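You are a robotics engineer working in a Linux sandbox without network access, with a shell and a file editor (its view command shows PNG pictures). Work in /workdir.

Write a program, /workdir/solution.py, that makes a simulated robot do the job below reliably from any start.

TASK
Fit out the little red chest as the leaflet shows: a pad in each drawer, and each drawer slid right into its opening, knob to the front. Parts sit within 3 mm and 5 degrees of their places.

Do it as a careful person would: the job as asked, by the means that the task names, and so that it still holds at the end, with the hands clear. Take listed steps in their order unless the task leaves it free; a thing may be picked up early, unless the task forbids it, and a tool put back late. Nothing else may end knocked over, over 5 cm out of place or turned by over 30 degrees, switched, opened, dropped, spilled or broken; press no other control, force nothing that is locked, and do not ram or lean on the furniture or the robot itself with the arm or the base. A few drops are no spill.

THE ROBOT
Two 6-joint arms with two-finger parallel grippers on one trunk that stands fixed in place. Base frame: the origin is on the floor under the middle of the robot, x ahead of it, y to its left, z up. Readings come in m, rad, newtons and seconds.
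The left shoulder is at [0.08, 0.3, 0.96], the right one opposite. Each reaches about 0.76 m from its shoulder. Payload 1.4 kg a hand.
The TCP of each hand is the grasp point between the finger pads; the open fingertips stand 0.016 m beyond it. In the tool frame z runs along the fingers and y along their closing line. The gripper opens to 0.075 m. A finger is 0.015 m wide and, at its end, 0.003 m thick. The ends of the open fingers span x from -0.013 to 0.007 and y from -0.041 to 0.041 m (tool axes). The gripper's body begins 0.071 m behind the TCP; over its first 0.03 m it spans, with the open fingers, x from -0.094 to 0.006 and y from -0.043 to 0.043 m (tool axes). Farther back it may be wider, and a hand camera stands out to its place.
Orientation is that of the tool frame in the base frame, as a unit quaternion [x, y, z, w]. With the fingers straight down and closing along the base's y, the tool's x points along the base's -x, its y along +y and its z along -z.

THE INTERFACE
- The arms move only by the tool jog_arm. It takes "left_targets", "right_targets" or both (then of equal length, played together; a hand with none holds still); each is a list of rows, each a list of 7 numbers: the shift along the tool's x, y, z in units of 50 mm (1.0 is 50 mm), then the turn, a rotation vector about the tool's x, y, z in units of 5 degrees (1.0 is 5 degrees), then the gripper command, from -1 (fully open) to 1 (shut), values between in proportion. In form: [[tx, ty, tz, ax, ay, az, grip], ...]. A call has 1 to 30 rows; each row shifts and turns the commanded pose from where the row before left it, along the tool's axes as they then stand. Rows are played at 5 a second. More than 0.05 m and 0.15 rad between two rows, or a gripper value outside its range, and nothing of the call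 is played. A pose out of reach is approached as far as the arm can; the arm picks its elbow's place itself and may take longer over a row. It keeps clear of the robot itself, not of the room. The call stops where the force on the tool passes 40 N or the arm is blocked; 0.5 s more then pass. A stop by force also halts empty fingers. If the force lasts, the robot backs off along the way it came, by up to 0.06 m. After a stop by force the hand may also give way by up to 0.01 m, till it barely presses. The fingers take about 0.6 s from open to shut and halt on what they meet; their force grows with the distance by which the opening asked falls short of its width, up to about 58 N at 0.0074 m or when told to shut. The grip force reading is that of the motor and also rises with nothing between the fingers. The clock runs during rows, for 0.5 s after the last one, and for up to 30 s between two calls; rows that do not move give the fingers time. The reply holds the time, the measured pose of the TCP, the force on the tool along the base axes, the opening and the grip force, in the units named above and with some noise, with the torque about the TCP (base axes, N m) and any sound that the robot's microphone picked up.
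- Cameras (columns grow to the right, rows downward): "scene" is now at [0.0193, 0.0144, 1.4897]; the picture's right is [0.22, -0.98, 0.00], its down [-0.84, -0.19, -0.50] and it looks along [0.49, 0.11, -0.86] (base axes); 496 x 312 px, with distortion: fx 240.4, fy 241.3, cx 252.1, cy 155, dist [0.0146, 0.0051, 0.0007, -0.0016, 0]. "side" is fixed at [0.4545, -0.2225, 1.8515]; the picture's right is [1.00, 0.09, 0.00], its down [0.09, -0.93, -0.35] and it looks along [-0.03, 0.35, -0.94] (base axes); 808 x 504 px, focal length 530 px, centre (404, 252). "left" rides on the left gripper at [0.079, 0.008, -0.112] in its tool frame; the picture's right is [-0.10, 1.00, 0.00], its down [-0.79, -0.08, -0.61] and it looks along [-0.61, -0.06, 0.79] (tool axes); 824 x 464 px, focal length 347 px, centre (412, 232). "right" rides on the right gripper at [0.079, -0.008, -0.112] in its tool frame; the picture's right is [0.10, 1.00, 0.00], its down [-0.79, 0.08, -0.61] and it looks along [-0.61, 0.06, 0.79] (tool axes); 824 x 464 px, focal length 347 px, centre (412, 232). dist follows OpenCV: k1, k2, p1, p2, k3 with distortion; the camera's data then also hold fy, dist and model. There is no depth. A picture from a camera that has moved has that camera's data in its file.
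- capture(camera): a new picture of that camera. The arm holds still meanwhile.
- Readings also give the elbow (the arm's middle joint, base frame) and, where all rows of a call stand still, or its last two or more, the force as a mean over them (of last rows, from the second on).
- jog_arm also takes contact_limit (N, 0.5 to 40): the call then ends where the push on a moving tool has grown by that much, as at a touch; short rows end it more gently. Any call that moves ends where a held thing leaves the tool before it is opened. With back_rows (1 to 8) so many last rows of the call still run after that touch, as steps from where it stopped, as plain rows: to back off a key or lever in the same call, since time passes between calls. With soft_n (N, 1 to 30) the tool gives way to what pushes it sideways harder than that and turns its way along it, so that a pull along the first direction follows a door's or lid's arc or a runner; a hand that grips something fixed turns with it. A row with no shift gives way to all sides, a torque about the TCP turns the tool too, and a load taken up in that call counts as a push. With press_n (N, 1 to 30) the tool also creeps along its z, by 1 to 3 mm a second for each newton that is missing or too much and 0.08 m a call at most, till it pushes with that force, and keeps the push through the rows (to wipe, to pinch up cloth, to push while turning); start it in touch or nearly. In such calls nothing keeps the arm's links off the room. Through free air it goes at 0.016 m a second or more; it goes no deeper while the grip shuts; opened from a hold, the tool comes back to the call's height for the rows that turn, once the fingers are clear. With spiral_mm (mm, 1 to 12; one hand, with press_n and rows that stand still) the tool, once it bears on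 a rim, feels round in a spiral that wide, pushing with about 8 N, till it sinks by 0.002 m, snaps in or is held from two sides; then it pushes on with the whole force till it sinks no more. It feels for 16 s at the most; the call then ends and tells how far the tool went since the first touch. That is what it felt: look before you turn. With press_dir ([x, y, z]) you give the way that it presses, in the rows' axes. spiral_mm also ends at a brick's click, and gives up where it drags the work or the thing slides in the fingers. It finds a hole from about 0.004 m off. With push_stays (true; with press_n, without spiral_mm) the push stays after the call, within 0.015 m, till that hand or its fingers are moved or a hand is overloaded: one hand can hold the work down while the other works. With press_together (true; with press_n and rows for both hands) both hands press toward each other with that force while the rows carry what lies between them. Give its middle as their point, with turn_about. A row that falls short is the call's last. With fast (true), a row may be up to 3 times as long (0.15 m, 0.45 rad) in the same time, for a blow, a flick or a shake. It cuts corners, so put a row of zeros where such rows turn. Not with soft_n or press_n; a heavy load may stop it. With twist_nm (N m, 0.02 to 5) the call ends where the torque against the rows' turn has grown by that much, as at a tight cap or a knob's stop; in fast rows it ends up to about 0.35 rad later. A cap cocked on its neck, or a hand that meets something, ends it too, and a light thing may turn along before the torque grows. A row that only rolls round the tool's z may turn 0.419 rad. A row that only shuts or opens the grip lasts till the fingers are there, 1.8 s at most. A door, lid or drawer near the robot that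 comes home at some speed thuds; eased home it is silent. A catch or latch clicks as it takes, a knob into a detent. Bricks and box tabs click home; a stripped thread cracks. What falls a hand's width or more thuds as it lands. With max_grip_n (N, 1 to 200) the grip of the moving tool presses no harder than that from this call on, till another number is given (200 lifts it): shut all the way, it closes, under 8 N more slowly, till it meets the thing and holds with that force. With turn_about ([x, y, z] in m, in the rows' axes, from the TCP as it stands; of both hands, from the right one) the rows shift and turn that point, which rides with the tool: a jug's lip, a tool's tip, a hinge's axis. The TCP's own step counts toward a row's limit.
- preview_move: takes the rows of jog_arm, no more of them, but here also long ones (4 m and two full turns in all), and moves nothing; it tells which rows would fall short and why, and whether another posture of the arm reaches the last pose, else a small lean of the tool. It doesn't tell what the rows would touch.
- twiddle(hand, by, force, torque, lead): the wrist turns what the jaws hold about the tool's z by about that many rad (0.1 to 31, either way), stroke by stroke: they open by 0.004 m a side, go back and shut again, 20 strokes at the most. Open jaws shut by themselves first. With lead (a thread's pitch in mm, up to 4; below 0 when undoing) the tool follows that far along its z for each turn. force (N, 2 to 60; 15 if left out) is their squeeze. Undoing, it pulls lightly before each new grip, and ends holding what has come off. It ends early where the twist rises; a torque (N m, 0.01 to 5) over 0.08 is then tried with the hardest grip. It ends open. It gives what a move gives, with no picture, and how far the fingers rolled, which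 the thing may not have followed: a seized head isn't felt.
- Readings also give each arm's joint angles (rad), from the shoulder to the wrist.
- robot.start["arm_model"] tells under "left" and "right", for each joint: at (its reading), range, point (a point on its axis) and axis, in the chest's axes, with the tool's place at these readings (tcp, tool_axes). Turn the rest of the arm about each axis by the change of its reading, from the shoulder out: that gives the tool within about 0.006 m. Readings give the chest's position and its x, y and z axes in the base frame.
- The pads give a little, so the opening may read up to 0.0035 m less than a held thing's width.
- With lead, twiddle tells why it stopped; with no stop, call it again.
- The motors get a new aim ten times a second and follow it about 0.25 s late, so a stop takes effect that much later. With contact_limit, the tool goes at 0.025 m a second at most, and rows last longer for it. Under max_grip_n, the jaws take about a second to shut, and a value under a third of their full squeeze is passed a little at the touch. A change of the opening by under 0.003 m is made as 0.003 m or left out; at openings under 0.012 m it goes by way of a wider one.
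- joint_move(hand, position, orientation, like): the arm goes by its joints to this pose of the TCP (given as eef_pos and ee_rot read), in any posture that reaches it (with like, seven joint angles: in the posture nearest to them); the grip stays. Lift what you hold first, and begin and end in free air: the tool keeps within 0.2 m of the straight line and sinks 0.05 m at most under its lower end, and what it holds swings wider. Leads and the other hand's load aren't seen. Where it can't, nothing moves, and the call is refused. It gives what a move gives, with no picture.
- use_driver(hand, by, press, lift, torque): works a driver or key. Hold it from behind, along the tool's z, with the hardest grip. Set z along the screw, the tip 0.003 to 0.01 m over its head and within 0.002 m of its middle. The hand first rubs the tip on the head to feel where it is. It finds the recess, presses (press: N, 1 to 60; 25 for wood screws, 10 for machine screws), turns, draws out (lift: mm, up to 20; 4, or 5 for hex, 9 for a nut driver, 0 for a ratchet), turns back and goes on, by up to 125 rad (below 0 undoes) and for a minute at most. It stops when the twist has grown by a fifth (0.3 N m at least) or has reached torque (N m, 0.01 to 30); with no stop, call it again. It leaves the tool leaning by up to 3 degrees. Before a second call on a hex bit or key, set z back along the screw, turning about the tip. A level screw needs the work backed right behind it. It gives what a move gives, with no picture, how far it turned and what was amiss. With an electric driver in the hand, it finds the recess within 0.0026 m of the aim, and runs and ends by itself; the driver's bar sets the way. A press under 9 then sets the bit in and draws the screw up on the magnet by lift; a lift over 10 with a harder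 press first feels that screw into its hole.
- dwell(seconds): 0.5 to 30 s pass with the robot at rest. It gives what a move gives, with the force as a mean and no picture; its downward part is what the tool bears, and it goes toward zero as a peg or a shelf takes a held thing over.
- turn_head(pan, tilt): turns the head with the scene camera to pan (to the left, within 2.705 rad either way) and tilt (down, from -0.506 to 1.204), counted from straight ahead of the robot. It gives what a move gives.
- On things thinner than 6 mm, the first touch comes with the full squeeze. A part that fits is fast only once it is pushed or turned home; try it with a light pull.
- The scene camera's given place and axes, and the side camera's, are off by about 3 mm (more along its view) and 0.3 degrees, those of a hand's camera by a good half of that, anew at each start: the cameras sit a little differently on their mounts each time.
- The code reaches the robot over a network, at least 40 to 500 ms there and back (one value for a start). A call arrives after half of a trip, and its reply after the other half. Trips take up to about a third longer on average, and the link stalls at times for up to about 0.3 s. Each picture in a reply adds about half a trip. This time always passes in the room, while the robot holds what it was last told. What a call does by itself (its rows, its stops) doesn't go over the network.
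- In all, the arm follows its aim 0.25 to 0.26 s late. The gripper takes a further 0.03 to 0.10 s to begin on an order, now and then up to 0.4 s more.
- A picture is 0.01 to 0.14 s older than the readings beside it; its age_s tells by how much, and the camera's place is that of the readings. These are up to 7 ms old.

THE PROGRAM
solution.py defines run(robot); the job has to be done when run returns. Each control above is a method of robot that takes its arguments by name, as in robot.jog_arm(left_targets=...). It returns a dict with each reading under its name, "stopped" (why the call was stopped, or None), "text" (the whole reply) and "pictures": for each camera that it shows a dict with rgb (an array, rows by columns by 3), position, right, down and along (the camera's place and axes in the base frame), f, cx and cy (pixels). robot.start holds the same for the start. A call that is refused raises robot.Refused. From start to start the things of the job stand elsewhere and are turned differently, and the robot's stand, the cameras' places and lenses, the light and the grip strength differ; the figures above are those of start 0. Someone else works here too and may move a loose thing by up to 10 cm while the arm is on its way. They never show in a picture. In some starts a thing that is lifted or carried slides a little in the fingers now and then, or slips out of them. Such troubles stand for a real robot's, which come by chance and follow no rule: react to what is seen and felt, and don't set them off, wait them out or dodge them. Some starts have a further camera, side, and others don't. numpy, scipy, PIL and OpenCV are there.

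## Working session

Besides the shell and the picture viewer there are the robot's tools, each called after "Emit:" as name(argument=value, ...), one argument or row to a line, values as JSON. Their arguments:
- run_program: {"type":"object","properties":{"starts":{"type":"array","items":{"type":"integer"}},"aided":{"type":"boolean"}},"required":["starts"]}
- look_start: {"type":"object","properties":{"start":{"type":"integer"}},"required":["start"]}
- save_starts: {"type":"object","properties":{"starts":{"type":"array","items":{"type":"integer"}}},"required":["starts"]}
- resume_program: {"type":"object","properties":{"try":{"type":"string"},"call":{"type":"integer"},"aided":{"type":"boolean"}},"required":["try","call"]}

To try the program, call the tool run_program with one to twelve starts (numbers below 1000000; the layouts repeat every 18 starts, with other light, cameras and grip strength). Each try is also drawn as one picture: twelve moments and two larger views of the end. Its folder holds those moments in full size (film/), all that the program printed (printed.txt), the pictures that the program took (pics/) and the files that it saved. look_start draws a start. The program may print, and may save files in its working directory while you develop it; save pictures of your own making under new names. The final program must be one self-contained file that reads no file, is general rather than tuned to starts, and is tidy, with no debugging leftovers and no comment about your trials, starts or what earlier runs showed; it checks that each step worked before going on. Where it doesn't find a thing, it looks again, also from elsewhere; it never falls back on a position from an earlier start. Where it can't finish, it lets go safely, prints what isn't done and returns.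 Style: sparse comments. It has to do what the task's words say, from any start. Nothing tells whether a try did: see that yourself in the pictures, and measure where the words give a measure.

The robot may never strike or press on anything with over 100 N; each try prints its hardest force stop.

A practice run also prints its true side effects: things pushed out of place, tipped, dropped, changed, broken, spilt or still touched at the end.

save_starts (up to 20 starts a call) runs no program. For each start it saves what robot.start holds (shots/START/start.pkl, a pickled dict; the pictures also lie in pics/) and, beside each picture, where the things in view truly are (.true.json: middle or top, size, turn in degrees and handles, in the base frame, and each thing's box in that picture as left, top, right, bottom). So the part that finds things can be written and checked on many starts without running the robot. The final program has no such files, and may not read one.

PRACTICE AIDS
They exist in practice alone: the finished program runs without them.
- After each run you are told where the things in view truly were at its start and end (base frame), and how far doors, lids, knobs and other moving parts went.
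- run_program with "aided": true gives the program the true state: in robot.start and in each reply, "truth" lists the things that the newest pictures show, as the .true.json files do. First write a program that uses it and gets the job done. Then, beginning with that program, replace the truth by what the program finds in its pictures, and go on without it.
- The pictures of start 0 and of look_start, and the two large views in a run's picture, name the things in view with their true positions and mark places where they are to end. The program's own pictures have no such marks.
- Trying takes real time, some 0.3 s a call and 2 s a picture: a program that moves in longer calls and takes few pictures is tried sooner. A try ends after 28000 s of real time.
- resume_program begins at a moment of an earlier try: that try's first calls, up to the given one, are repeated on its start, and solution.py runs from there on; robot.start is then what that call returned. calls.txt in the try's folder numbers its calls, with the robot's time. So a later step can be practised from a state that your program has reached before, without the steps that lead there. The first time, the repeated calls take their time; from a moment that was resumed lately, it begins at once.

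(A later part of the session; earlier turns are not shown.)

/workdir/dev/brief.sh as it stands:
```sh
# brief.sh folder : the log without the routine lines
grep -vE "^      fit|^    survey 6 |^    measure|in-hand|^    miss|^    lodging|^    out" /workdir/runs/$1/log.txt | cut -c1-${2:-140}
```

Emit:
run_program(
  starts=[198,199,201,202,203,205,206,207,208,209,210,215],
  aided=true,
)

```text
start 198: the program ran to its end; ended at 1336 s after 670 calls; force stops 0; side effects: none; picture: runs/027_start198/film.png
truly, at the start (base frame, m): drawer chest case middle [0.367, 0.091, 0.785], turned 116.0 degrees; card drawer middle [0.541, -0.148, 0.755], turned -27.0 degrees; brooch pad middle [0.445, 0.388, 0.751], turned -74.0 degrees; card drawer middle [0.435, 0.227, 0.755], turned -39.0 degrees; brooch pad middle [0.686, -0.019, 0.751], turned -12.0 degrees; card drawer middle [0.498, -0.016, 0.755], turned -42.0 degrees; ring pad middle [0.408, 0.479, 0.751], turned -34.0 degrees; card drawer middle [0.223, 0.267, 0.755], turned -82.0 degrees; ring pad middle [0.61, 0.102, 0.751], turned -67.0 degrees
truly, at the end (base frame, m): drawer chest case middle [0.455, 0.066, 0.785], turned 165.0 degrees; card drawer middle [0.487, 0.067, 0.775], turned 165.0 degrees; brooch pad middle [0.426, 0.076, 0.774], turned 165.0 degrees; card drawer middle [0.428, 0.083, 0.775], turned 165.0 degrees; brooch pad middle [0.484, 0.06, 0.774], turned 165.0 degrees; card drawer middle [0.487, 0.068, 0.81], turned 165.0 degrees; ring pad middle [0.425, 0.075, 0.809], turned 165.0 degrees; card drawer middle [0.427, 0.083, 0.81], turned 165.0 degrees; ring pad middle [0.485, 0.061, 0.809], turned 165.0 degrees
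Each drawer has its pad and is home

start 199: the program ran to its end; ended at 1337 s after 709 calls; force stops 0; side effects: none; picture: runs/027_start199/film.png
truly, at the start (base frame, m): drawer chest case middle [0.539, 0.094, 0.785], turned 110.0 degrees; card drawer middle [0.368, -0.168, 0.755], turned -98.0 degrees; brooch pad middle [0.507, 0.246, 0.751], turned -96.0 degrees; card drawer middle [0.352, 0.192, 0.755], turned 126.0 degrees; brooch pad middle [0.559, -0.175, 0.751], turned 41.0 degrees; card drawer middle [0.331, -0.051, 0.755], turned -59.0 degrees; ring pad middle [0.491, 0.36, 0.751], turned -67.0 degrees; card drawer middle [0.31, 0.369, 0.755], turned -166.0 degrees; ring pad middle [0.471, -0.027, 0.751], turned -87.0 degrees; movement cover middle [0.435, -0.4, 0.756], turned 0.0 degrees; parts rest middle [0.46, -0.4, 0.747], turned 0.0 degrees
truly, at the end (base frame, m): drawer chest case middle [0.438, 0.016, 0.785], turned 168.0 degrees; card drawer middle [0.469, 0.019, 0.775], turned 168.0 degrees; brooch pad middle [0.407, 0.024, 0.774], turned -12.0 degrees; card drawer middle [0.409, 0.031, 0.775], turned 168.0 degrees; brooch pad middle [0.468, 0.011, 0.774], turned -11.0 degrees; card drawer middle [0.47, 0.019, 0.81], turned 168.0 degrees; ring pad middle [0.408, 0.024, 0.809], turned -11.0 degrees; card drawer middle [0.41, 0.031, 0.81], turned 168.0 degrees; ring pad middle [0.469, 0.011, 0.809], turned 168.0 degrees; movement cover middle [0.435, -0.4, 0.756], turned 0.0 degrees; long divider middle [0.455, -0.49, 0.761], turned 0.0 degrees; short divider middle [0.455, -0.535, 0.761], turned 0.0 degrees; short divider middle [0.455, -0.58, 0.761], turned 0.0 degrees; divider rack middle [0.455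, -0.535, 0.748], turned -90.0 degrees; parts rest middle [0.46, -0.4, 0.747], turned 0.0 degrees; wing knob middle [0.505, -0.4, 0.759], turned -90.0 degrees
Looking again: no clear way for the left arm
Looking again: the yellow drawer missed its opening
Each drawer has its pad and is home

start 201: the program ran to its end; ended at 1770 s after 708 calls; force stops 0; side effects: none; picture: runs/027_start201/film.png
truly, at the start (base frame, m): drawer chest case middle [0.41, 0.051, 0.785], turned 66.0 degrees; card drawer middle [0.24, -0.207, 0.755], turned -139.0 degrees; brooch pad middle [0.575, -0.03, 0.751], turned -165.0 degrees; card drawer middle [0.574, 0.116, 0.755], turned -119.0 degrees; brooch pad middle [0.38, -0.285, 0.751], turned -1.0 degrees; card drawer middle [0.309, -0.049, 0.755], turned -141.0 degrees; ring pad middle [0.721, 0.154, 0.751], turned 88.0 degrees; card drawer middle [0.599, 0.26, 0.755], turned -153.0 degrees; ring pad middle [0.436, -0.122, 0.751], turned -168.0 degrees; movement cover middle [0.166, -0.378, 0.756], turned -45.0 degrees; parts rest middle [0.184, -0.396, 0.747], turned -45.0 degrees; wing knob middle [0.216, -0.428, 0.759], turned -135.0 degrees; leaflet middle [0.672, -0.27, 0.873], turned -124.0 degrees
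truly, at the end (base frame, m): drawer chest case middle [0.439, 0.08, 0.785], turned 8.0 degrees; card drawer middle [0.41, 0.066, 0.775], turned 8.0 degrees; brooch pad middle [0.469, 0.081, 0.774], turned -172.0 degrees; card drawer middle [0.47, 0.074, 0.775], turned 8.0 degrees; card drawer middle [0.41, 0.066, 0.81], turned 8.0 degrees; ring pad middle [0.47, 0.083, 0.809], turned -172.0 degrees; card drawer middle [0.471, 0.075, 0.81], turned 8.0 degrees; ring pad middle [0.409, 0.073, 0.809], turned -172.0 degrees; long divider middle [0.117, -0.456, 0.761], turned -45.0 degrees; short divider middle [0.085, -0.488, 0.761], turned -45.0 degrees; short divider middle [0.053, -0.52, 0.761], turned -45.0 degrees; divider rack middle [0.085, -0.488, 0.748], turned -135.0 degrees; wing knob middle [0.216, -0.428, 0.759], turned -135.0 degrees; movement cover middle [0.166, -0.378, 0.756], turned -45.0 degrees; parts rest middle [0.184, -0.396, 0.747], turned -45.0 degrees; leaflet middle [0.162, -0.876, 0.873], turned -135.0 degrees
Looking again: the cream part isn't where it was
Looking again: the cream part isn't where it was
Looking again: the cream part isn't where it was
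Looking again: the right arm was stopped: stopped in row 6 (right hand): the held thing left the tool; the commanded pose is now the measured one
Looking again: the purple drawer missed its opening
Each drawer has its pad and is home

start 202: the program ran to its end; ended at 1146 s after 532 calls; force stops 0; side effects: none; picture: runs/027_start202/film.png
truly, at the start (base frame, m): drawer chest case middle [0.456, 0.033, 0.785], turned 66.0 degrees; card drawer middle [0.207, -0.177, 0.755], turned 36.0 degrees; brooch pad middle [0.648, 0.056, 0.751], turned -155.0 degrees; card drawer middle [0.515, 0.17, 0.755], turned -143.0 degrees; brooch pad middle [0.373, -0.305, 0.751], turned -137.0 degrees; card drawer middle [0.315, -0.083, 0.755], turned -141.0 degrees; ring pad middle [0.725, 0.182, 0.751], turned -115.0 degrees; card drawer middle [0.606, 0.237, 0.755], turned 35.0 degrees; ring pad middle [0.395, -0.182, 0.751], turned -111.0 degrees; movement cover middle [0.166, -0.378, 0.756], turned -45.0 degrees; parts rest middle [0.184, -0.396, 0.747], turned -45.0 degrees; wing knob middle [0.216, -0.428, 0.759], turned -135.0 degrees; long divider middle [0.117, -0.456, 0.761], turned -45.0 degrees; short divider middle [0.085, -0.488, 0.761], turned -45.0 degrees; leaflet middle [0.708, -0.247, 0.873], turned -129.0 degrees
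truly, at the end (base frame, m): drawer chest case middle [0.472, 0.028, 0.785], turned 8.0 degrees; card drawer middle [0.443, 0.014, 0.775], turned 8.0 degrees; brooch pad middle [0.503, 0.03, 0.774], turned 8.0 degrees; card drawer middle [0.504, 0.023, 0.775], turned 8.0 degrees; brooch pad middle [0.442, 0.021, 0.774], turned 9.0 degrees; card drawer middle [0.444, 0.014, 0.81], turned 9.0 degrees; ring pad middle [0.503, 0.03, 0.809], turned -172.0 degrees; card drawer middle [0.504, 0.023, 0.81], turned 8.0 degrees; ring pad middle [0.442, 0.022, 0.809], turned 9.0 degrees; long divider middle [0.117, -0.456, 0.761], turned -45.0 degrees; short divider middle [0.085, -0.488, 0.761], turned -45.0 degrees; short divider middle [0.053, -0.52, 0.761], turned -45.0 degrees; divider rack middle [0.085, -0.488, 0.748], turned -135.0 degrees; wing knob middle [0.216, -0.428, 0.759], turned -135.0 degrees; movement cover middle [0.166, -0.378, 0.756], turned -45.0 degrees; parts rest middle [0.184, -0.396, 0.747], turned -45.0 degrees
Looking again: the teal drawer's knob is at its other end
Each drawer has its pad and is home

start 203: the program ran to its end; ended at 2651 s after 1011 calls; force stops 0; side effects: none; picture: runs/027_start203/film.png
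truly, at the start (base frame, m): drawer chest case middle [0.436, 0.078, 0.785], turned 71.0 degrees; card drawer middle [0.257, -0.256, 0.755], turned -39.0 degrees; brooch pad middle [0.629, -0.04, 0.751], turned -109.0 degrees; card drawer middle [0.586, 0.133, 0.755], turned -110.0 degrees; brooch pad middle [0.501, -0.309, 0.751], turned -133.0 degrees; card drawer middle [0.307, -0.105, 0.755], turned -169.0 degrees; ring pad middle [0.712, 0.014, 0.751], turned -154.0 degrees; card drawer middle [0.655, 0.213, 0.755], turned -152.0 degrees; ring pad middle [0.521, -0.146, 0.751], turned -79.0 degrees; movement cover middle [0.166, -0.378, 0.756], turned -45.0 degrees; parts rest middle [0.184, -0.396, 0.747], turned -45.0 degrees; wing knob middle [0.216, -0.428, 0.759], turned -135.0 degrees
truly, at the end (base frame, m): drawer chest case middle [0.397, 0.025, 0.785], turned 32.0 degrees; card drawer middle [0.376, 0.0, 0.775], turned 33.0 degrees; brooch pad middle [0.424, 0.039, 0.774], turned 32.0 degrees; card drawer middle [0.429, 0.033, 0.775], turned 32.0 degrees; brooch pad middle [0.372, 0.007, 0.774], turned 33.0 degrees; card drawer middle [0.376, 0.0, 0.81], turned 33.0 degrees; ring pad middle [0.642, 0.081, 0.751], turned -145.0 degrees; card drawer middle [0.581, -0.005, 0.755], turned 171.0 degrees; ring pad middle [0.372, 0.007, 0.809], turned -147.0 degrees; long divider middle [0.117, -0.456, 0.761], turned -45.0 degrees; short divider middle [0.085, -0.488, 0.761], turned -45.0 degrees; short divider middle [0.053, -0.52, 0.761], turned -45.0 degrees; divider rack middle [0.085, -0.488, 0.748], turned -135.0 degrees; wing knob middle [0.216, -0.428, 0.759], turned -135.0 degrees; movement cover middle [0.166, -0.378, 0.756], turned -45.0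 degrees; parts rest middle [0.184, -0.396, 0.747], turned -45.0 degrees
truly, parts that move: glue warmer heat switch turns from -7 (shut) to 7 (open) degrees: -7 at the start, -7 to -7 on the way, -7 at the end
Looking again: can't find these parts: purple
Looking again: the yellow part has moved
Looking again: the purple part isn't where it was
Looking again: can't find these parts: purple
Looking again: the cream part isn't where it was
Looking again: the cream part isn't where it was
Looking again: the cream part isn't where it was
Looking again: the cream part isn't where it was
Looking again: the cream part isn't where it was
Looking again: the cream part isn't where it was
Looking again: the cream part isn't where it was
Looking again: the cream part isn't where it was
Looking again: the cream part isn't where it was
Looking again: the cream part isn't where it was
Looking again: the cream part isn't where it was
Looking again: the cream part isn't where it was
Looking again: the cream part isn't where it was
Looking again: the cream part isn't where it was
Looking again: the cream part isn't where it was
Looking again: the cream part isn't where it was
Looking again: no way to lift the cream part
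Not done: no pad is seated in the purple drawer; the purple drawer isn't home in its opening

start 205: the program ran to its end; ended at 1403 s after 541 calls; force stops 0; side effects: none; picture: runs/027_start205/film.png
truly, at the start (base frame, m): drawer chest case middle [0.507, -0.064, 0.785], turned 93.0 degrees; card drawer middle [0.372, -0.304, 0.755], turned -91.0 degrees; brooch pad middle [0.55, 0.188, 0.751], turned -90.0 degrees; card drawer middle [0.335, 0.074, 0.755], turned -62.0 degrees; brooch pad middle [0.685, -0.311, 0.751], turned -78.0 degrees; card drawer middle [0.354, -0.179, 0.755], turned -133.0 degrees; ring pad middle [0.617, 0.277, 0.751], turned -87.0 degrees; card drawer middle [0.337, 0.25, 0.755], turned -89.0 degrees; ring pad middle [0.516, -0.199, 0.751], turned 69.0 degrees
truly, at the end (base frame, m): drawer chest case middle [0.427, -0.051, 0.785], turned 164.0 degrees; card drawer middle [0.418, 0.162, 0.755], turned -72.0 degrees; brooch pad middle [0.55, 0.188, 0.751], turned -90.0 degrees; card drawer middle [0.335, 0.074, 0.755], turned -62.0 degrees; brooch pad middle [0.426, 0.163, 0.754], turned -72.0 degrees; card drawer middle [0.354, -0.179, 0.755], turned -133.0 degrees; ring pad middle [0.617, 0.277, 0.751], turned -87.0 degrees; card drawer middle [0.337, 0.25, 0.755], turned -89.0 degrees; ring pad middle [0.516, -0.199, 0.751], turned 69.0 degrees; movement cover middle [0.485, -0.5, 0.756], turned 0.0 degrees; long divider middle [0.505, -0.59, 0.761], turned 0.0 degrees; parts rest middle [0.51, -0.5, 0.747], turned 0.0 degrees; short divider middle [0.505, -0.635, 0.761], turned 0.0 degrees
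Looking again: the black part has moved
Looking again: the teal drawer's pad isn't seated
Looking again: the teal drawer's pad isn't seated
Looking again: the teal drawer's pad isn't seated
Looking again: the teal drawer's pad isn't seated
Looking again: the teal drawer's pad isn't seated
Looking again: the teal drawer's pad isn't seated
Looking again: the teal drawer's pad isn't seated
Looking again: the teal drawer's pad isn't seated
Looking again: the teal drawer's pad isn't seated
Looking again: the teal drawer's pad isn't seated
Looking again: the teal drawer's pad isn't seated
Looking again: the teal drawer's pad isn't seated
Looking again: the teal drawer's pad isn't seated
Looking again: the teal drawer's pad isn't seated
Looking again: the teal drawer's pad isn't seated
Looking again: the teal drawer's pad isn't seated
Looking again: the teal drawer's pad isn't seated
Looking again: the teal drawer's pad isn't seated
Looking again: the teal drawer's pad isn't seated
Looking again: the teal drawer's pad isn't seated
Not done: no pad is seated in the teal drawer; the teal drawer isn't home in its opening; no pad is seated in the yellow drawer; the yellow drawer isn't home in its opening; no pad is seated in the pink drawer; the pink drawer isn't home in its opening; no pad is seated in the purple drawer; the purple drawer isn't home in its opening

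start 206: the program ran to its end; ended at 1188 s after 482 calls; force stops 0; side effects: none; picture: runs/027_start206/film.png
truly, at the start (base frame, m): drawer chest case middle [0.318, -0.173, 0.785], turned -4.0 degrees; card drawer middle [0.36, -0.399, 0.755], turned 64.0 degrees; brooch pad middle [0.451, 0.004, 0.751], turned -58.0 degrees; card drawer middle [0.3, -0.001, 0.755], turned -117.0 degrees; brooch pad middle [0.61, -0.415, 0.751], turned -63.0 degrees; card drawer middle [0.353, -0.294, 0.755], turned -90.0 degrees; ring pad middle [0.577, 0.116, 0.751], turned -74.0 degrees; card drawer middle [0.301, 0.127, 0.755], turned -96.0 degrees; ring pad middle [0.46, -0.186, 0.751], turned -131.0 degrees; movement cover middle [0.435, -0.6, 0.756], turned 0.0 degrees; parts rest middle [0.46, -0.6, 0.747], turned 0.0 degrees; wing knob middle [0.505, -0.6, 0.759], turned -90.0 degrees
truly, at the end (base frame, m): drawer chest case middle [0.331, -0.108, 0.785], turned -10.0 degrees; card drawer middle [0.3, -0.112, 0.775], turned -10.0 degrees; brooch pad middle [0.362, -0.116, 0.774], turned -11.0 degrees; card drawer middle [0.36, -0.124, 0.775], turned -11.0 degrees; brooch pad middle [0.301, -0.105, 0.774], turned 170.0 degrees; card drawer middle [0.3, -0.112, 0.81], turned -10.0 degrees; ring pad middle [0.362, -0.116, 0.809], turned 170.0 degrees; card drawer middle [0.36, -0.123, 0.81], turned -10.0 degrees; ring pad middle [0.302, -0.105, 0.809], turned -10.0 degrees; movement cover middle [0.435, -0.6, 0.756], turned 0.0 degrees; parts rest middle [0.46, -0.6, 0.747], turned 0.0 degrees; long divider middle [0.455, -0.69, 0.761], turned 0.0 degrees; wing knob middle [0.505, -0.6, 0.759], turned -90.0 degrees; short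 divider middle [0.455, -0.735, 0.761], turned 0.0 degrees
Looking again: the black part has moved
Each drawer has its pad and is home

start 207: the program ran to its end; ended at 1024 s after 506 calls; force stops 0; side effects: none; picture: runs/027_start207/film.png
truly, at the start (base frame, m): drawer chest case middle [0.417, -0.238, 0.785], turned 52.0 degrees; card drawer middle [0.403, -0.552, 0.755], turned -77.0 degrees; brooch pad middle [0.564, -0.058, 0.751], turned -100.0 degrees; card drawer middle [0.368, -0.107, 0.755], turned -93.0 degrees; brooch pad middle [0.52, -0.552, 0.751], turned -149.0 degrees; card drawer middle [0.415, -0.409, 0.755], turned -140.0 degrees; ring pad middle [0.658, 0.023, 0.751], turned -101.0 degrees; card drawer middle [0.431, 0.013, 0.755], turned -93.0 degrees; ring pad middle [0.53, -0.366, 0.751], turned -99.0 degrees; movement cover middle [0.485, -0.75, 0.756], turned 0.0 degrees
truly, at the end (base frame, m): drawer chest case middle [0.511, -0.176, 0.785], turned 1.0 degrees; card drawer middle [0.481, -0.186, 0.775], turned 2.0 degrees; brooch pad middle [0.541, -0.177, 0.774], turned 1.0 degrees; card drawer middle [0.541, -0.185, 0.775], turned 1.0 degrees; brooch pad middle [0.481, -0.178, 0.774], turned 2.0 degrees; card drawer middle [0.481, -0.187, 0.81], turned 2.0 degrees; ring pad middle [0.542, -0.177, 0.809], turned 1.0 degrees; card drawer middle [0.542, -0.184, 0.81], turned 1.0 degrees; ring pad middle [0.481, -0.18, 0.809], turned 2.0 degrees
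Looking again: the cream part isn't where it was
Each drawer has its pad and is home

start 208: the program ran to its end; ended at 1070 s after 501 calls; force stops 0; side effects: none; picture: runs/027_start208/film.png
truly, at the start (base frame, m): drawer chest case middle [0.506, -0.088, 0.785], turned 61.0 degrees; card drawer middle [0.295, -0.412, 0.755], turned -95.0 degrees; brooch pad middle [0.482, 0.037, 0.751], turned -82.0 degrees; card drawer middle [0.22, -0.084, 0.755], turned -7.0 degrees; brooch pad middle [0.52, -0.384, 0.751], turned -78.0 degrees; card drawer middle [0.299, -0.233, 0.755], turned 132.0 degrees; ring pad middle [0.483, 0.153, 0.751], turned -96.0 degrees; card drawer middle [0.303, 0.068, 0.755], turned -56.0 degrees; ring pad middle [0.463, -0.276, 0.751], turned -59.0 degrees; leaflet middle [0.703, -0.167, 0.873], turned -91.0 degrees; movement cover middle [0.385, -0.6, 0.756], turned 0.0 degrees
truly, at the end (base frame, m): drawer chest case middle [0.518, -0.09, 0.785], turned -1.0 degrees; card drawer middle [0.487, -0.099, 0.775], turned -1.0 degrees; brooch pad middle [0.549, -0.093, 0.774], turned 180.0 degrees; card drawer middle [0.549, -0.1, 0.775], turned 0.0 degrees; brooch pad middle [0.488, -0.091, 0.774], turned -1.0 degrees; card drawer middle [0.487, -0.099, 0.81], turned -1.0 degrees; ring pad middle [0.549, -0.093, 0.809], turned 1.0 degrees; card drawer middle [0.549, -0.1, 0.81], turned 0.0 degrees; ring pad middle [0.488, -0.091, 0.809], turned 179.0 degrees; movement cover middle [0.385, -0.6, 0.756], turned 0.0 degrees; parts rest middle [0.41, -0.6, 0.747], turned 0.0 degrees; long divider middle [0.405, -0.69, 0.761], turned 0.0 degrees; wing knob middle [0.455, -0.6, 0.759], turned -90.0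 degrees; short divider middle [0.405, -0.735, 0.761], turned 0.0 degrees; divider rack middle [0.405, -0.735, 0.748], turned -90.0 degrees; short divider middle [0.405, -0.78, 0.761], turned 0.0 degrees
Each drawer has its pad and is home

start 209: the program ran to its end; ended at 1029 s after 448 calls; force stops 0; side effects: none; picture: runs/027_start209/film.png
truly, at the start (base frame, m): drawer chest case middle [0.52, 0.047, 0.785], turned -3.0 degrees; card drawer middle [0.4, -0.326, 0.755], turned -13.0 degrees; brooch pad middle [0.535, 0.174, 0.751], turned -67.0 degrees; card drawer middle [0.311, 0.115, 0.755], turned -114.0 degrees; brooch pad middle [0.631, -0.316, 0.751], turned -56.0 degrees; card drawer middle [0.305, -0.087, 0.755], turned -168.0 degrees; ring pad middle [0.536, 0.274, 0.751], turned -56.0 degrees; card drawer middle [0.373, 0.244, 0.755], turned -55.0 degrees; ring pad middle [0.473, -0.126, 0.751], turned 7.0 degrees; movement cover middle [0.435, -0.5, 0.756], turned 0.0 degrees; parts rest middle [0.46, -0.5, 0.747], turned 0.0 degrees
truly, at the end (base frame, m): drawer chest case middle [0.523, 0.055, 0.785], turned -4.0 degrees; card drawer middle [0.492, 0.048, 0.775], turned -4.0 degrees; brooch pad middle [0.553, 0.051, 0.774], turned -4.0 degrees; card drawer middle [0.553, 0.044, 0.775], turned -4.0 degrees; brooch pad middle [0.493, 0.056, 0.774], turned -4.0 degrees; card drawer middle [0.492, 0.048, 0.81], turned -4.0 degrees; ring pad middle [0.553, 0.052, 0.809], turned -4.0 degrees; card drawer middle [0.553, 0.044, 0.81], turned -4.0 degrees; ring pad middle [0.492, 0.055, 0.809], turned 176.0 degrees; movement cover middle [0.435, -0.5, 0.756], turned 0.0 degrees; parts rest middle [0.46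, -0.5, 0.747], turned 0.0 degrees; long divider middle [0.455, -0.59, 0.761], turned 0.0 degrees; short divider middle [0.455, -0.635, 0.761], turned 0.0 degrees; divider rack middle [0.455, -0.635, 0.748], turned -90.0 degrees; wing knob middle [0.505, -0.5, 0.759], turned -90.0 degrees; short divider middle [0.455, -0.68, 0.761], turned 0.0 degrees
truly, parts that move: glue warmer heat switch turns from -7 (shut) to 7 (open) degrees: -7 at the start, -7 to -7 on the way, -7 at the end
Looking again: the teal drawer's knob is at its other end
Each drawer has its pad and is home

start 210: the program ran to its end; ended at 147 s after 68 calls; force stops 0; side effects: none; picture: runs/027_start210/film.png
truly, at the start (base frame, m): drawer chest case middle [0.4, 0.041, 0.785], turned -53.0 degrees; card drawer middle [0.208, -0.135, 0.755], turned -138.0 degrees; brooch pad middle [0.629, -0.043, 0.751], turned 147.0 degrees; card drawer middle [0.524, 0.098, 0.755], turned -168.0 degrees; brooch pad middle [0.328, -0.222, 0.751], turned -70.0 degrees; card drawer middle [0.516, -0.123, 0.755], turned -141.0 degrees; ring pad middle [0.742, 0.042, 0.751], turned -119.0 degrees; card drawer middle [0.65, 0.219, 0.755], turned -163.0 degrees; ring pad middle [0.379, -0.118, 0.751], turned -149.0 degrees; movement cover middle [0.166, -0.378, 0.756], turned -45.0 degrees; parts rest middle [0.184, -0.396, 0.747], turned -45.0 degrees; wing knob middle [0.216, -0.428, 0.759], turned -135.0 degrees
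truly, at the end (base frame, m): drawer chest case middle [0.4, 0.041, 0.785], turned -53.0 degrees; card drawer middle [0.208, -0.135, 0.755], turned -138.0 degrees; brooch pad middle [0.629, -0.043, 0.751], turned 147.0 degrees; card drawer middle [0.524, 0.098, 0.755], turned -168.0 degrees; brooch pad middle [0.328, -0.222, 0.751], turned -70.0 degrees; card drawer middle [0.516, -0.123, 0.755], turned -141.0 degrees; ring pad middle [0.742, 0.042, 0.751], turned -119.0 degrees; card drawer middle [0.65, 0.219, 0.755], turned -163.0 degrees; ring pad middle [0.379, -0.118, 0.751], turned -149.0 degrees; long divider middle [0.117, -0.456, 0.761], turned -45.0 degrees; short divider middle [0.085, -0.488, 0.761], turned -45.0 degrees; short divider middle [0.053, -0.52, 0.761], turned -45.0 degrees; wing knob middle [0.216, -0.428, 0.759], turned -135.0 degrees; divider rack middle [0.085, -0.488, 0.748], turned -135.0 degrees; movement cover middle [0.166, -0.378, 0.756], turned -45.0 degrees; parts rest middle [0.184, -0.396, 0.747], turned -45.0 degrees
Looking again: no way to get a pad into the teal drawer
Looking again: no way to get a pad into the teal drawer
Looking again: no way to get a pad into the teal drawer
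Looking again: no way to get a pad into the teal drawer
Looking again: no way to get a pad into the teal drawer
Looking again: no way to get a pad into the teal drawer
Looking again: no way to get a pad into the teal drawer
Looking again: no way to get a pad into the teal drawer
Looking again: no way to get a pad into the teal drawer
Looking again: no way to get a pad into the teal drawer
Looking again: no way to get a pad into the teal drawer
Looking again: no way to get a pad into the teal drawer
Looking again: no way to get a pad into the teal drawer
Looking again: no way to get a pad into the teal drawer
Looking again: the right arm was stopped: it fell short
Looking again: no way to get a pad into the teal drawer
Looking again: no way to get a pad into the teal drawer
Looking again: no way to get a pad into the teal drawer
Looking again: no way to get a pad into the teal drawer
Looking again: no way to get a pad into the teal drawer
Looking again: no way to get a pad into the teal drawer
Not done: no pad is seated in the teal drawer; the teal drawer isn't home in its opening; no pad is seated in the yellow drawer; the yellow drawer isn't home in its opening; no pad is seated in the pink drawer; the pink drawer isn't home in its opening; no pad is seated in the purple drawer; the purple drawer isn't home in its opening

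start 215: the program ran to its end; ended at 1025 s after 423 calls; force stops 0; side effects: none; picture: runs/027_start215/film.png
truly, at the start (base frame, m): drawer chest case middle [0.385, -0.261, 0.785], turned -80.0 degrees; card drawer middle [0.397, -0.568, 0.755], turned -85.0 degrees; brooch pad middle [0.529, -0.178, 0.751], turned -73.0 degrees; card drawer middle [0.364, -0.142, 0.755], turned -88.0 degrees; brooch pad middle [0.557, -0.554, 0.751], turned -96.0 degrees; card drawer middle [0.349, -0.419, 0.755], turned -73.0 degrees; ring pad middle [0.668, -0.026, 0.751], turned -91.0 degrees; card drawer middle [0.383, 0.032, 0.755], turned -110.0 degrees; ring pad middle [0.549, -0.366, 0.751], turned -61.0 degrees
truly, at the end (base frame, m): drawer chest case middle [0.451, -0.225, 0.785], turned -40.0 degrees; card drawer middle [0.421, -0.213, 0.775], turned -40.0 degrees; brooch pad middle [0.472, -0.247, 0.774], turned -40.0 degrees; card drawer middle [0.468, -0.252, 0.775], turned -40.0 degrees; brooch pad middle [0.426, -0.207, 0.774], turned -40.0 degrees; card drawer middle [0.421, -0.213, 0.81], turned -39.0 degrees; ring pad middle [0.473, -0.247, 0.809], turned -39.0 degrees; card drawer middle [0.468, -0.253, 0.81], turned -40.0 degrees; ring pad middle [0.426, -0.207, 0.809], turned -39.0 degrees
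Each drawer has its pad and is home
```

```bash
cd /workdir/dev; echo == 210; bash brief.sh 027_start210 170 | head -40; echo == 205; grep -vE "^      fit|in-hand" ../runs/027_start205/log.txt | grep -v "survey [0-9] " | cut -c1-150 | head -44
```

```text
== 210
cwd /workdir/runs/027_start210 [[0.4, 0.041, 0.785]]
    survey 8 chest None > (404,44,128) | chest(400,41,-53 z45)
    survey 8 teal None > (210,-135,-135) | drawer(213,-141,-138 z15)
    survey 8 yellow None > (528,94,-166) | drawer(526,91,-168 z15)
    survey 8 pink None > (525,-124,-140) | drawer(521,-129,-141 z15)
    survey 8 purple None > (653,214,-162) | drawer(652,212,-163 z15)
    survey 8 black None > (634,-39,147) | brooch(629,-43,147 z11)
    survey 8 black None > (334,-221,111) | brooch(328,-222,-70 z11)
    survey 8 cream None > (385,-117,31) | ring(379,-118,-149 z11)
    survey 8 cream None > (746,47,61) | ring(742,42,-119 z11)
   8 find_front 
    contrast 1.0206022 24 20
    survey 16 teal (210,-135,-135) > (210,-135,-135) | drawer(213,-141,-138 z15)
    survey 18 teal (210,-135,-135) > (210,-135,-135) | drawer(213,-141,-138 z15)
    survey 20 teal (210,-135,-135) > (210,-134,-135) | drawer(213,-141,-138 z15)
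    survey 22 teal (210,-134,-135) > (210,-135,-135) | drawer(213,-141,-138 z15)
    survey 24 teal (210,-135,-135) > (210,-134,-135) | drawer(213,-141,-138 z15)
    survey 26 teal (210,-134,-135) > (210,-134,-135) | drawer(213,-141,-138 z15)
    survey 28 teal (210,-134,-135) > (210,-134,-135) | drawer(213,-141,-138 z15)
    survey 30 teal (210,-134,-135) > (210,-134,-135) | drawer(213,-141,-138 z15)
    survey 32 teal (210,-134,-135) > (210,-135,-135) | drawer(213,-141,-138 z15)
    survey 34 teal (210,-135,-135) > (209,-134,-135) | drawer(213,-141,-138 z15)
    survey 36 teal (209,-134,-135) > (210,-134,-135) | drawer(213,-141,-138 z15)
    survey 38 teal (210,-134,-135) > (210,-134,-135) | drawer(213,-141,-138 z15)
    survey 40 teal (210,-134,-135) > (210,-134,-135) | drawer(213,-141,-138 z15)
    survey 42 teal (210,-134,-135) > (210,-134,-135) | drawer(213,-141,-138 z15)
    survey 44 teal (210,-134,-135) > (214,-138,-135) | drawer(213,-141,-138 z15)
  44 pick right teal (214,-138,-135) g7
  SHORT 52 ["right hand out of reach, approached as far as the arm can: row 6 (row 6: the arm would meet the robot's body; short by 0.005 m and 0.0 rad)"]
   !! pick the right arm was stopped: it fell short
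    survey 58 teal (216,-142,-137) > (210,-134,-135) | drawer(213,-141,-138 z15)
    survey 60 teal (210,-134,-135) > (209,-134,-135) | drawer(213,-141,-138 z15)
    survey 62 teal (209,-134,-135) > (210,-135,-135) | drawer(213,-141,-138 z15)
    survey 64 teal (210,-135,-135) > (210,-134,-135) | drawer(213,-141,-138 z15)
    survey 66 teal (210,-134,-135) > (210,-134,-135) | drawer(213,-141,-138 z15)
    survey 68 teal (210,-134,-135) > (210,-134,-135) | drawer(213,-141,-138 z15)
end calls 68 clock 146.8 real 221
== 205
cwd /workdir/runs/027_start205 [[0.507, -0.064, 0.785]]
   6 find_front 
    measure 9 chest [0.76 0.74 0.13] (502,-69,94) > (503,-67,92) | chest(507,-64,93 z45)
    contrast 0.1294837 24 20
  13 pick right black (682,-318,102) g10
    measure 17 black [0.   0.78 0.78] (682,-318,102) > (617,-266,97) | brooch(619,-269,-82 z11)
   !! pick the black part has moved
    survey 21 black (617,-266,97) > (615,-276,98) | brooch(619,-269,-82 z11)
  21 pick right black (615,-276,98) g8
    measure 24 black [0.77 0.77 0.1 ] (615,-276,98) > (616,-273,97) | brooch(619,-269,-82 z11)
  31 fill right teal (374,-310,-90)
    measure 33 teal [0.73 0.73 0.35] (374,-310,-90) > (376,-311,-92) | drawer(379,-304,-91 z15)
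    measure 43 teal [0.8 0.8 0.4] (376,-311,-92) > (374,-310,-92) | drawer(376,-304,-91 z15) brooch(377,-305,-91 z14)
    lodging 0.45 73 0.42 seen 0.97
  48 push right (503,-67,92) stroke 3 x1 hand 38H > (463,-69,92)
    measure 51 chest [0.8  0.8  0.07] (503,-67,92) > (504,-68,92) | chest(507,-64,93 z45)
      play 54 20 lag [-18.  -2. -14.] at [519. -68. 837.] q3 1.72
  61 push right (464,-69,92) stroke 2 x2 hand 26 > (442,-3,124)
    measure 64 chest [0.8  0.8  0.57] (464,-69,92) > (467,-69,93) | chest(471,-66,94 z45)
    survey 74 chest (445,-3,124) > (449,2,127) | chest(452,6,127 z45)
  74 push left (449,2,127) stroke 5 x2 hand 17 > (416,-51,169)
    measure 79 chest [0.82 0.82 0.43] (449,2,127) > (448,2,127) | chest(452,6,127 z45)
    survey 89 chest (415,-51,169) > (423,-56,163) | chest(427,-51,164 z45)
  89 pick right teal (374,-310,-92) g4
    measure 93 teal [0.76 0.76 0.13] (374,-310,-92) > (373,-310,-92) | drawer(376,-304,-91 z15) brooch(377,-305,-91 z14)
    lodging 0.41 106 0.40 seen 1.00
  99 put right (419,161,-73)
 114 pick left teal (421,163,-73) g0
    measure 117 teal [0.86 0.85 0.85] (421,163,-73) > (421,162,-72) | drawer(425,164,-72 z15) brooch(425,164,-72 z14)
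    lodging 0.43 25 0.54 seen 1.00
   !! pick the teal drawer's pad isn't seated
 121 tamp left teal
    measure 124 teal [0.88 0.88 0.52] (421,162,-72) > (420,162,-73) | drawer(425,164,-72 z15) brooch(425,164,-72 z14)
    measure 130 teal [0.78 0.78 0.78] (420,162,-73) > (421,163,-72) | drawer(425,164,-72 z15) brooch(425,164,-72 z14)
    lodging 0.47 67 0.44 seen 1.00
 134 pick left teal (421,163,-72) g0
    measure 137 teal [0.85 0.85 0.34] (421,163,-72) > (421,162,-72) | drawer(425,164,-72 z15) brooch(425,164,-72 z14)
    lodging 0.44 25 0.56 seen 1.00
   !! pick the teal drawer's pad isn't seated
 141 tamp left teal
    measure 145 teal [0.87 0.87 0.34] (421,162,-72) > (420,162,-73) | drawer(425,164,-72 z15) brooch(425,164,-72 z14)
    measure 155 teal [0.83 0.83 0.5 ] (420,162,-73) > (420,161,-72) | drawer(425,164,-72 z15) brooch(426,164,-72 z14)
    lodging 0.40 73 0.43 seen 1.00
 161 pick left teal (420,161,-72) g0
```

```bash
cd /workdir/dev; echo == 203; grep -vE "^      fit|in-hand|^    miss|^    out|lodging" ../runs/027_start203/log.txt | grep -E -B1 "!!|purple|cream|seek" | cut -c1-170 | head -64
```

```text
== 203
cwd /workdir/runs/027_start203 [[0.436, 0.078, 0.785]]
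   6 seek purple last (658,206,28)
--
    survey 8 pink None > (310,-114,-169) | drawer(308,-112,-169 z15)
    survey 8 purple None > (670,203,29) | drawer(659,206,-152 z15)
--
    survey 8 black None > (630,-47,88) | brooch(629,-40,-109 z11)
    survey 8 cream None > (527,-145,102) | ring(521,-146,-79 z11)
    survey 8 cream None > (714,15,28) | ring(712,14,-154 z11)
--
    survey 17 yellow (593,130,-111) > (594,130,-112) | drawer(593,130,-110 z15)
    survey 17 purple (670,203,29) > (660,208,-152) | drawer(659,206,-152 z15)
--
    measure 38 teal [0.76 0.76 0.12] (265,-252,-39) > (268,-249,-39) | drawer(267,-244,-38 z15) brooch(268,-244,-38 z14)
  48 seek purple last (660,208,-152)
    survey 82 purple (660,208,-152) > None | drawer(593,130,-110 z15) drawer(659,206,-152 z15)
    survey 82 black (630,-47,88) > (630,-47,89) | brooch(629,-40,-109 z11)
    survey 90 purple None > (660,208,-152) | drawer(659,206,-152 z15)
--
  99 put left (558,163,-175)
 121 seek purple last (660,208,-152)
    survey 129 yellow (560,163,-175) > (563,168,-179) | drawer(564,169,-175 z15)
    survey 129 purple (660,208,-152) > (658,205,-152) | drawer(659,206,-152 z15)
 129 drag left purple (658,205,-152)>(667,106,-152)  lean 0.6
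    measure 132 purple [0.55 0.55 0.4  0.55 0.55] (658,205,-152) > (658,208,-152) | drawer(659,206,-152 z15)
    survey 150 purple (667,106,-152) > (694,105,180) | drawer(694,106,-179 z15)
--
    measure 158 yellow [0.12 0.7  0.1 ] (563,168,-179) > (610,144,-177) | drawer(612,149,-177 z15)
   !! pick the yellow part has moved
    survey 164 purple (694,105,180) > (694,82,-1) | 
--
    survey 185 yellow (554,194,-177) > (572,195,-173) | drawer(574,195,-175 z15)
    survey 185 purple (694,82,-1) > (694,105,-0) | drawer(694,106,-179 z15)
--
    survey 224 chest (397,20,39) > (403,21,36) | chest(400,20,36 z45)
 224 pick right cream (527,-145,102) g8
    measure 227 cream [0.57 0.57 0.16 0.57 0.57] (527,-145,102) > (522,-146,101) | ring(521,-146,-79 z11)
 234 put right (549,-214,147)
    survey 244 cream (549,-215,146) > (550,-205,149) | ring(546,-207,-33 z11)
--
    measure 507 chest [0.71 0.27 0.71 0.71] (404,22,33) > (404,22,33) | chest(398,25,33 z45) drawer(373,5,33 z35) brooch(425,39,33 z34) drawer(425,39,33 z35) brooch(372,6
 512 pick right cream (550,-205,149) g8
    measure 515 cream [0.6  0.6  0.17 0.6  0.6 ] (550,-205,149) > (549,-209,148) | ring(546,-207,-33 z11)
--
    measure 657 chest [0.66 0.66 0.03] (403,26,33) > (403,25,33) | chest(397,25,32 z45) drawer(372,6,33 z35) brooch(424,39,32 z34) drawer(425,39,32 z35) brooch(372,7,33 z
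 662 drag left purple (694,105,-0)>(581,218,-0)  lean 0.6
    measure 670 purple [0.28 0.25 0.28 0.27 0.28 0.27 0.28 0.24 0.19 0.19 0.15 0.08 0.4  0.03 0.19 0.18 0.27 0.2  0.28 0.26 0.2  0.19 0.12 0.1  0.15 0.1  0.21 0.2  0.17 0
 0.05] (694,105,-0) > None | drawer(694,106,-179 z15)
   !! drag the purple part isn't where it was
    survey 677 purple None > (694,104,-0) | drawer(694,106,-179 z15)
 677 drag left purple (694,104,-0)>(581,218,-0)  lean 0.6
    measure 685 purple [0.52 0.29 0.52 0.53 0.52 0.52] (694,104,-0) > (695,106,0) | drawer(694,106,-179 z15)
 710 seek purple last (581,218,-0)
    survey 736 purple (581,218,-0) > None | drawer(630,168,-107 z28 t90)
 747 seek purple last (630,150,0)
    survey 750 purple None > (634,159,-28) | drawer(630,168,-107 z28 t90)
 750 level purple 634.1 158.7 767.2 / -21.4 -87.6 -21.9
 750 topple left purple 634.1 158.7 767.2 / -21.4 -87.6 -21.9
    survey 761 purple None > (666,121,63) | 
 761 drag left cream (714,15,28)>(615,6,28) pinch lean 0.9
    measure 765 cream [0.33 0.34 0.16 0.35 0.34 0.35 0.14 0.14 0.09 0.24 0.37 0.06 0.2  0.2  0.14 0.23 0.22 0.17 0.34 0.32 0.17 0.1  0.3  0.12 0.23 0.09 0.09 0.18 0.09 0.
   !! drag the cream part isn't where it was
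    survey 771 cream None > (715,13,27) | ring(712,13,-154 z11)
 771 drag left cream (715,13,27)>(615,5,27) pinch lean 0.9
```

```bash
cd /workdir; ls; wc -l src/*.py; ls runs | tail -15; cat dev/inject.json dev/resume.json
```

```text
dev
pics
runs
shots
solution.py
src
src_bak020
src_bak024
src_bak025
start0
   105 src/a_geometry.py
   111 src/b_shapes.py
   364 src/c_view.py
   258 src/d_arm.py
   158 src/e_world.py
   173 src/f_motions.py
   286 src/g_observer.py
   248 src/h_handler.py
   404 src/i_fitter.py
  2107 total
025_start124
025_start125
026_start113
027_start198
027_start199
027_start201
027_start202
027_start203
027_start205
027_start206
027_start207
027_start208
027_start209
027_start210
027_start215
[]
{"filled":[0],"last":{"yellow":[0.403,-0.24,-1.6]}}
```

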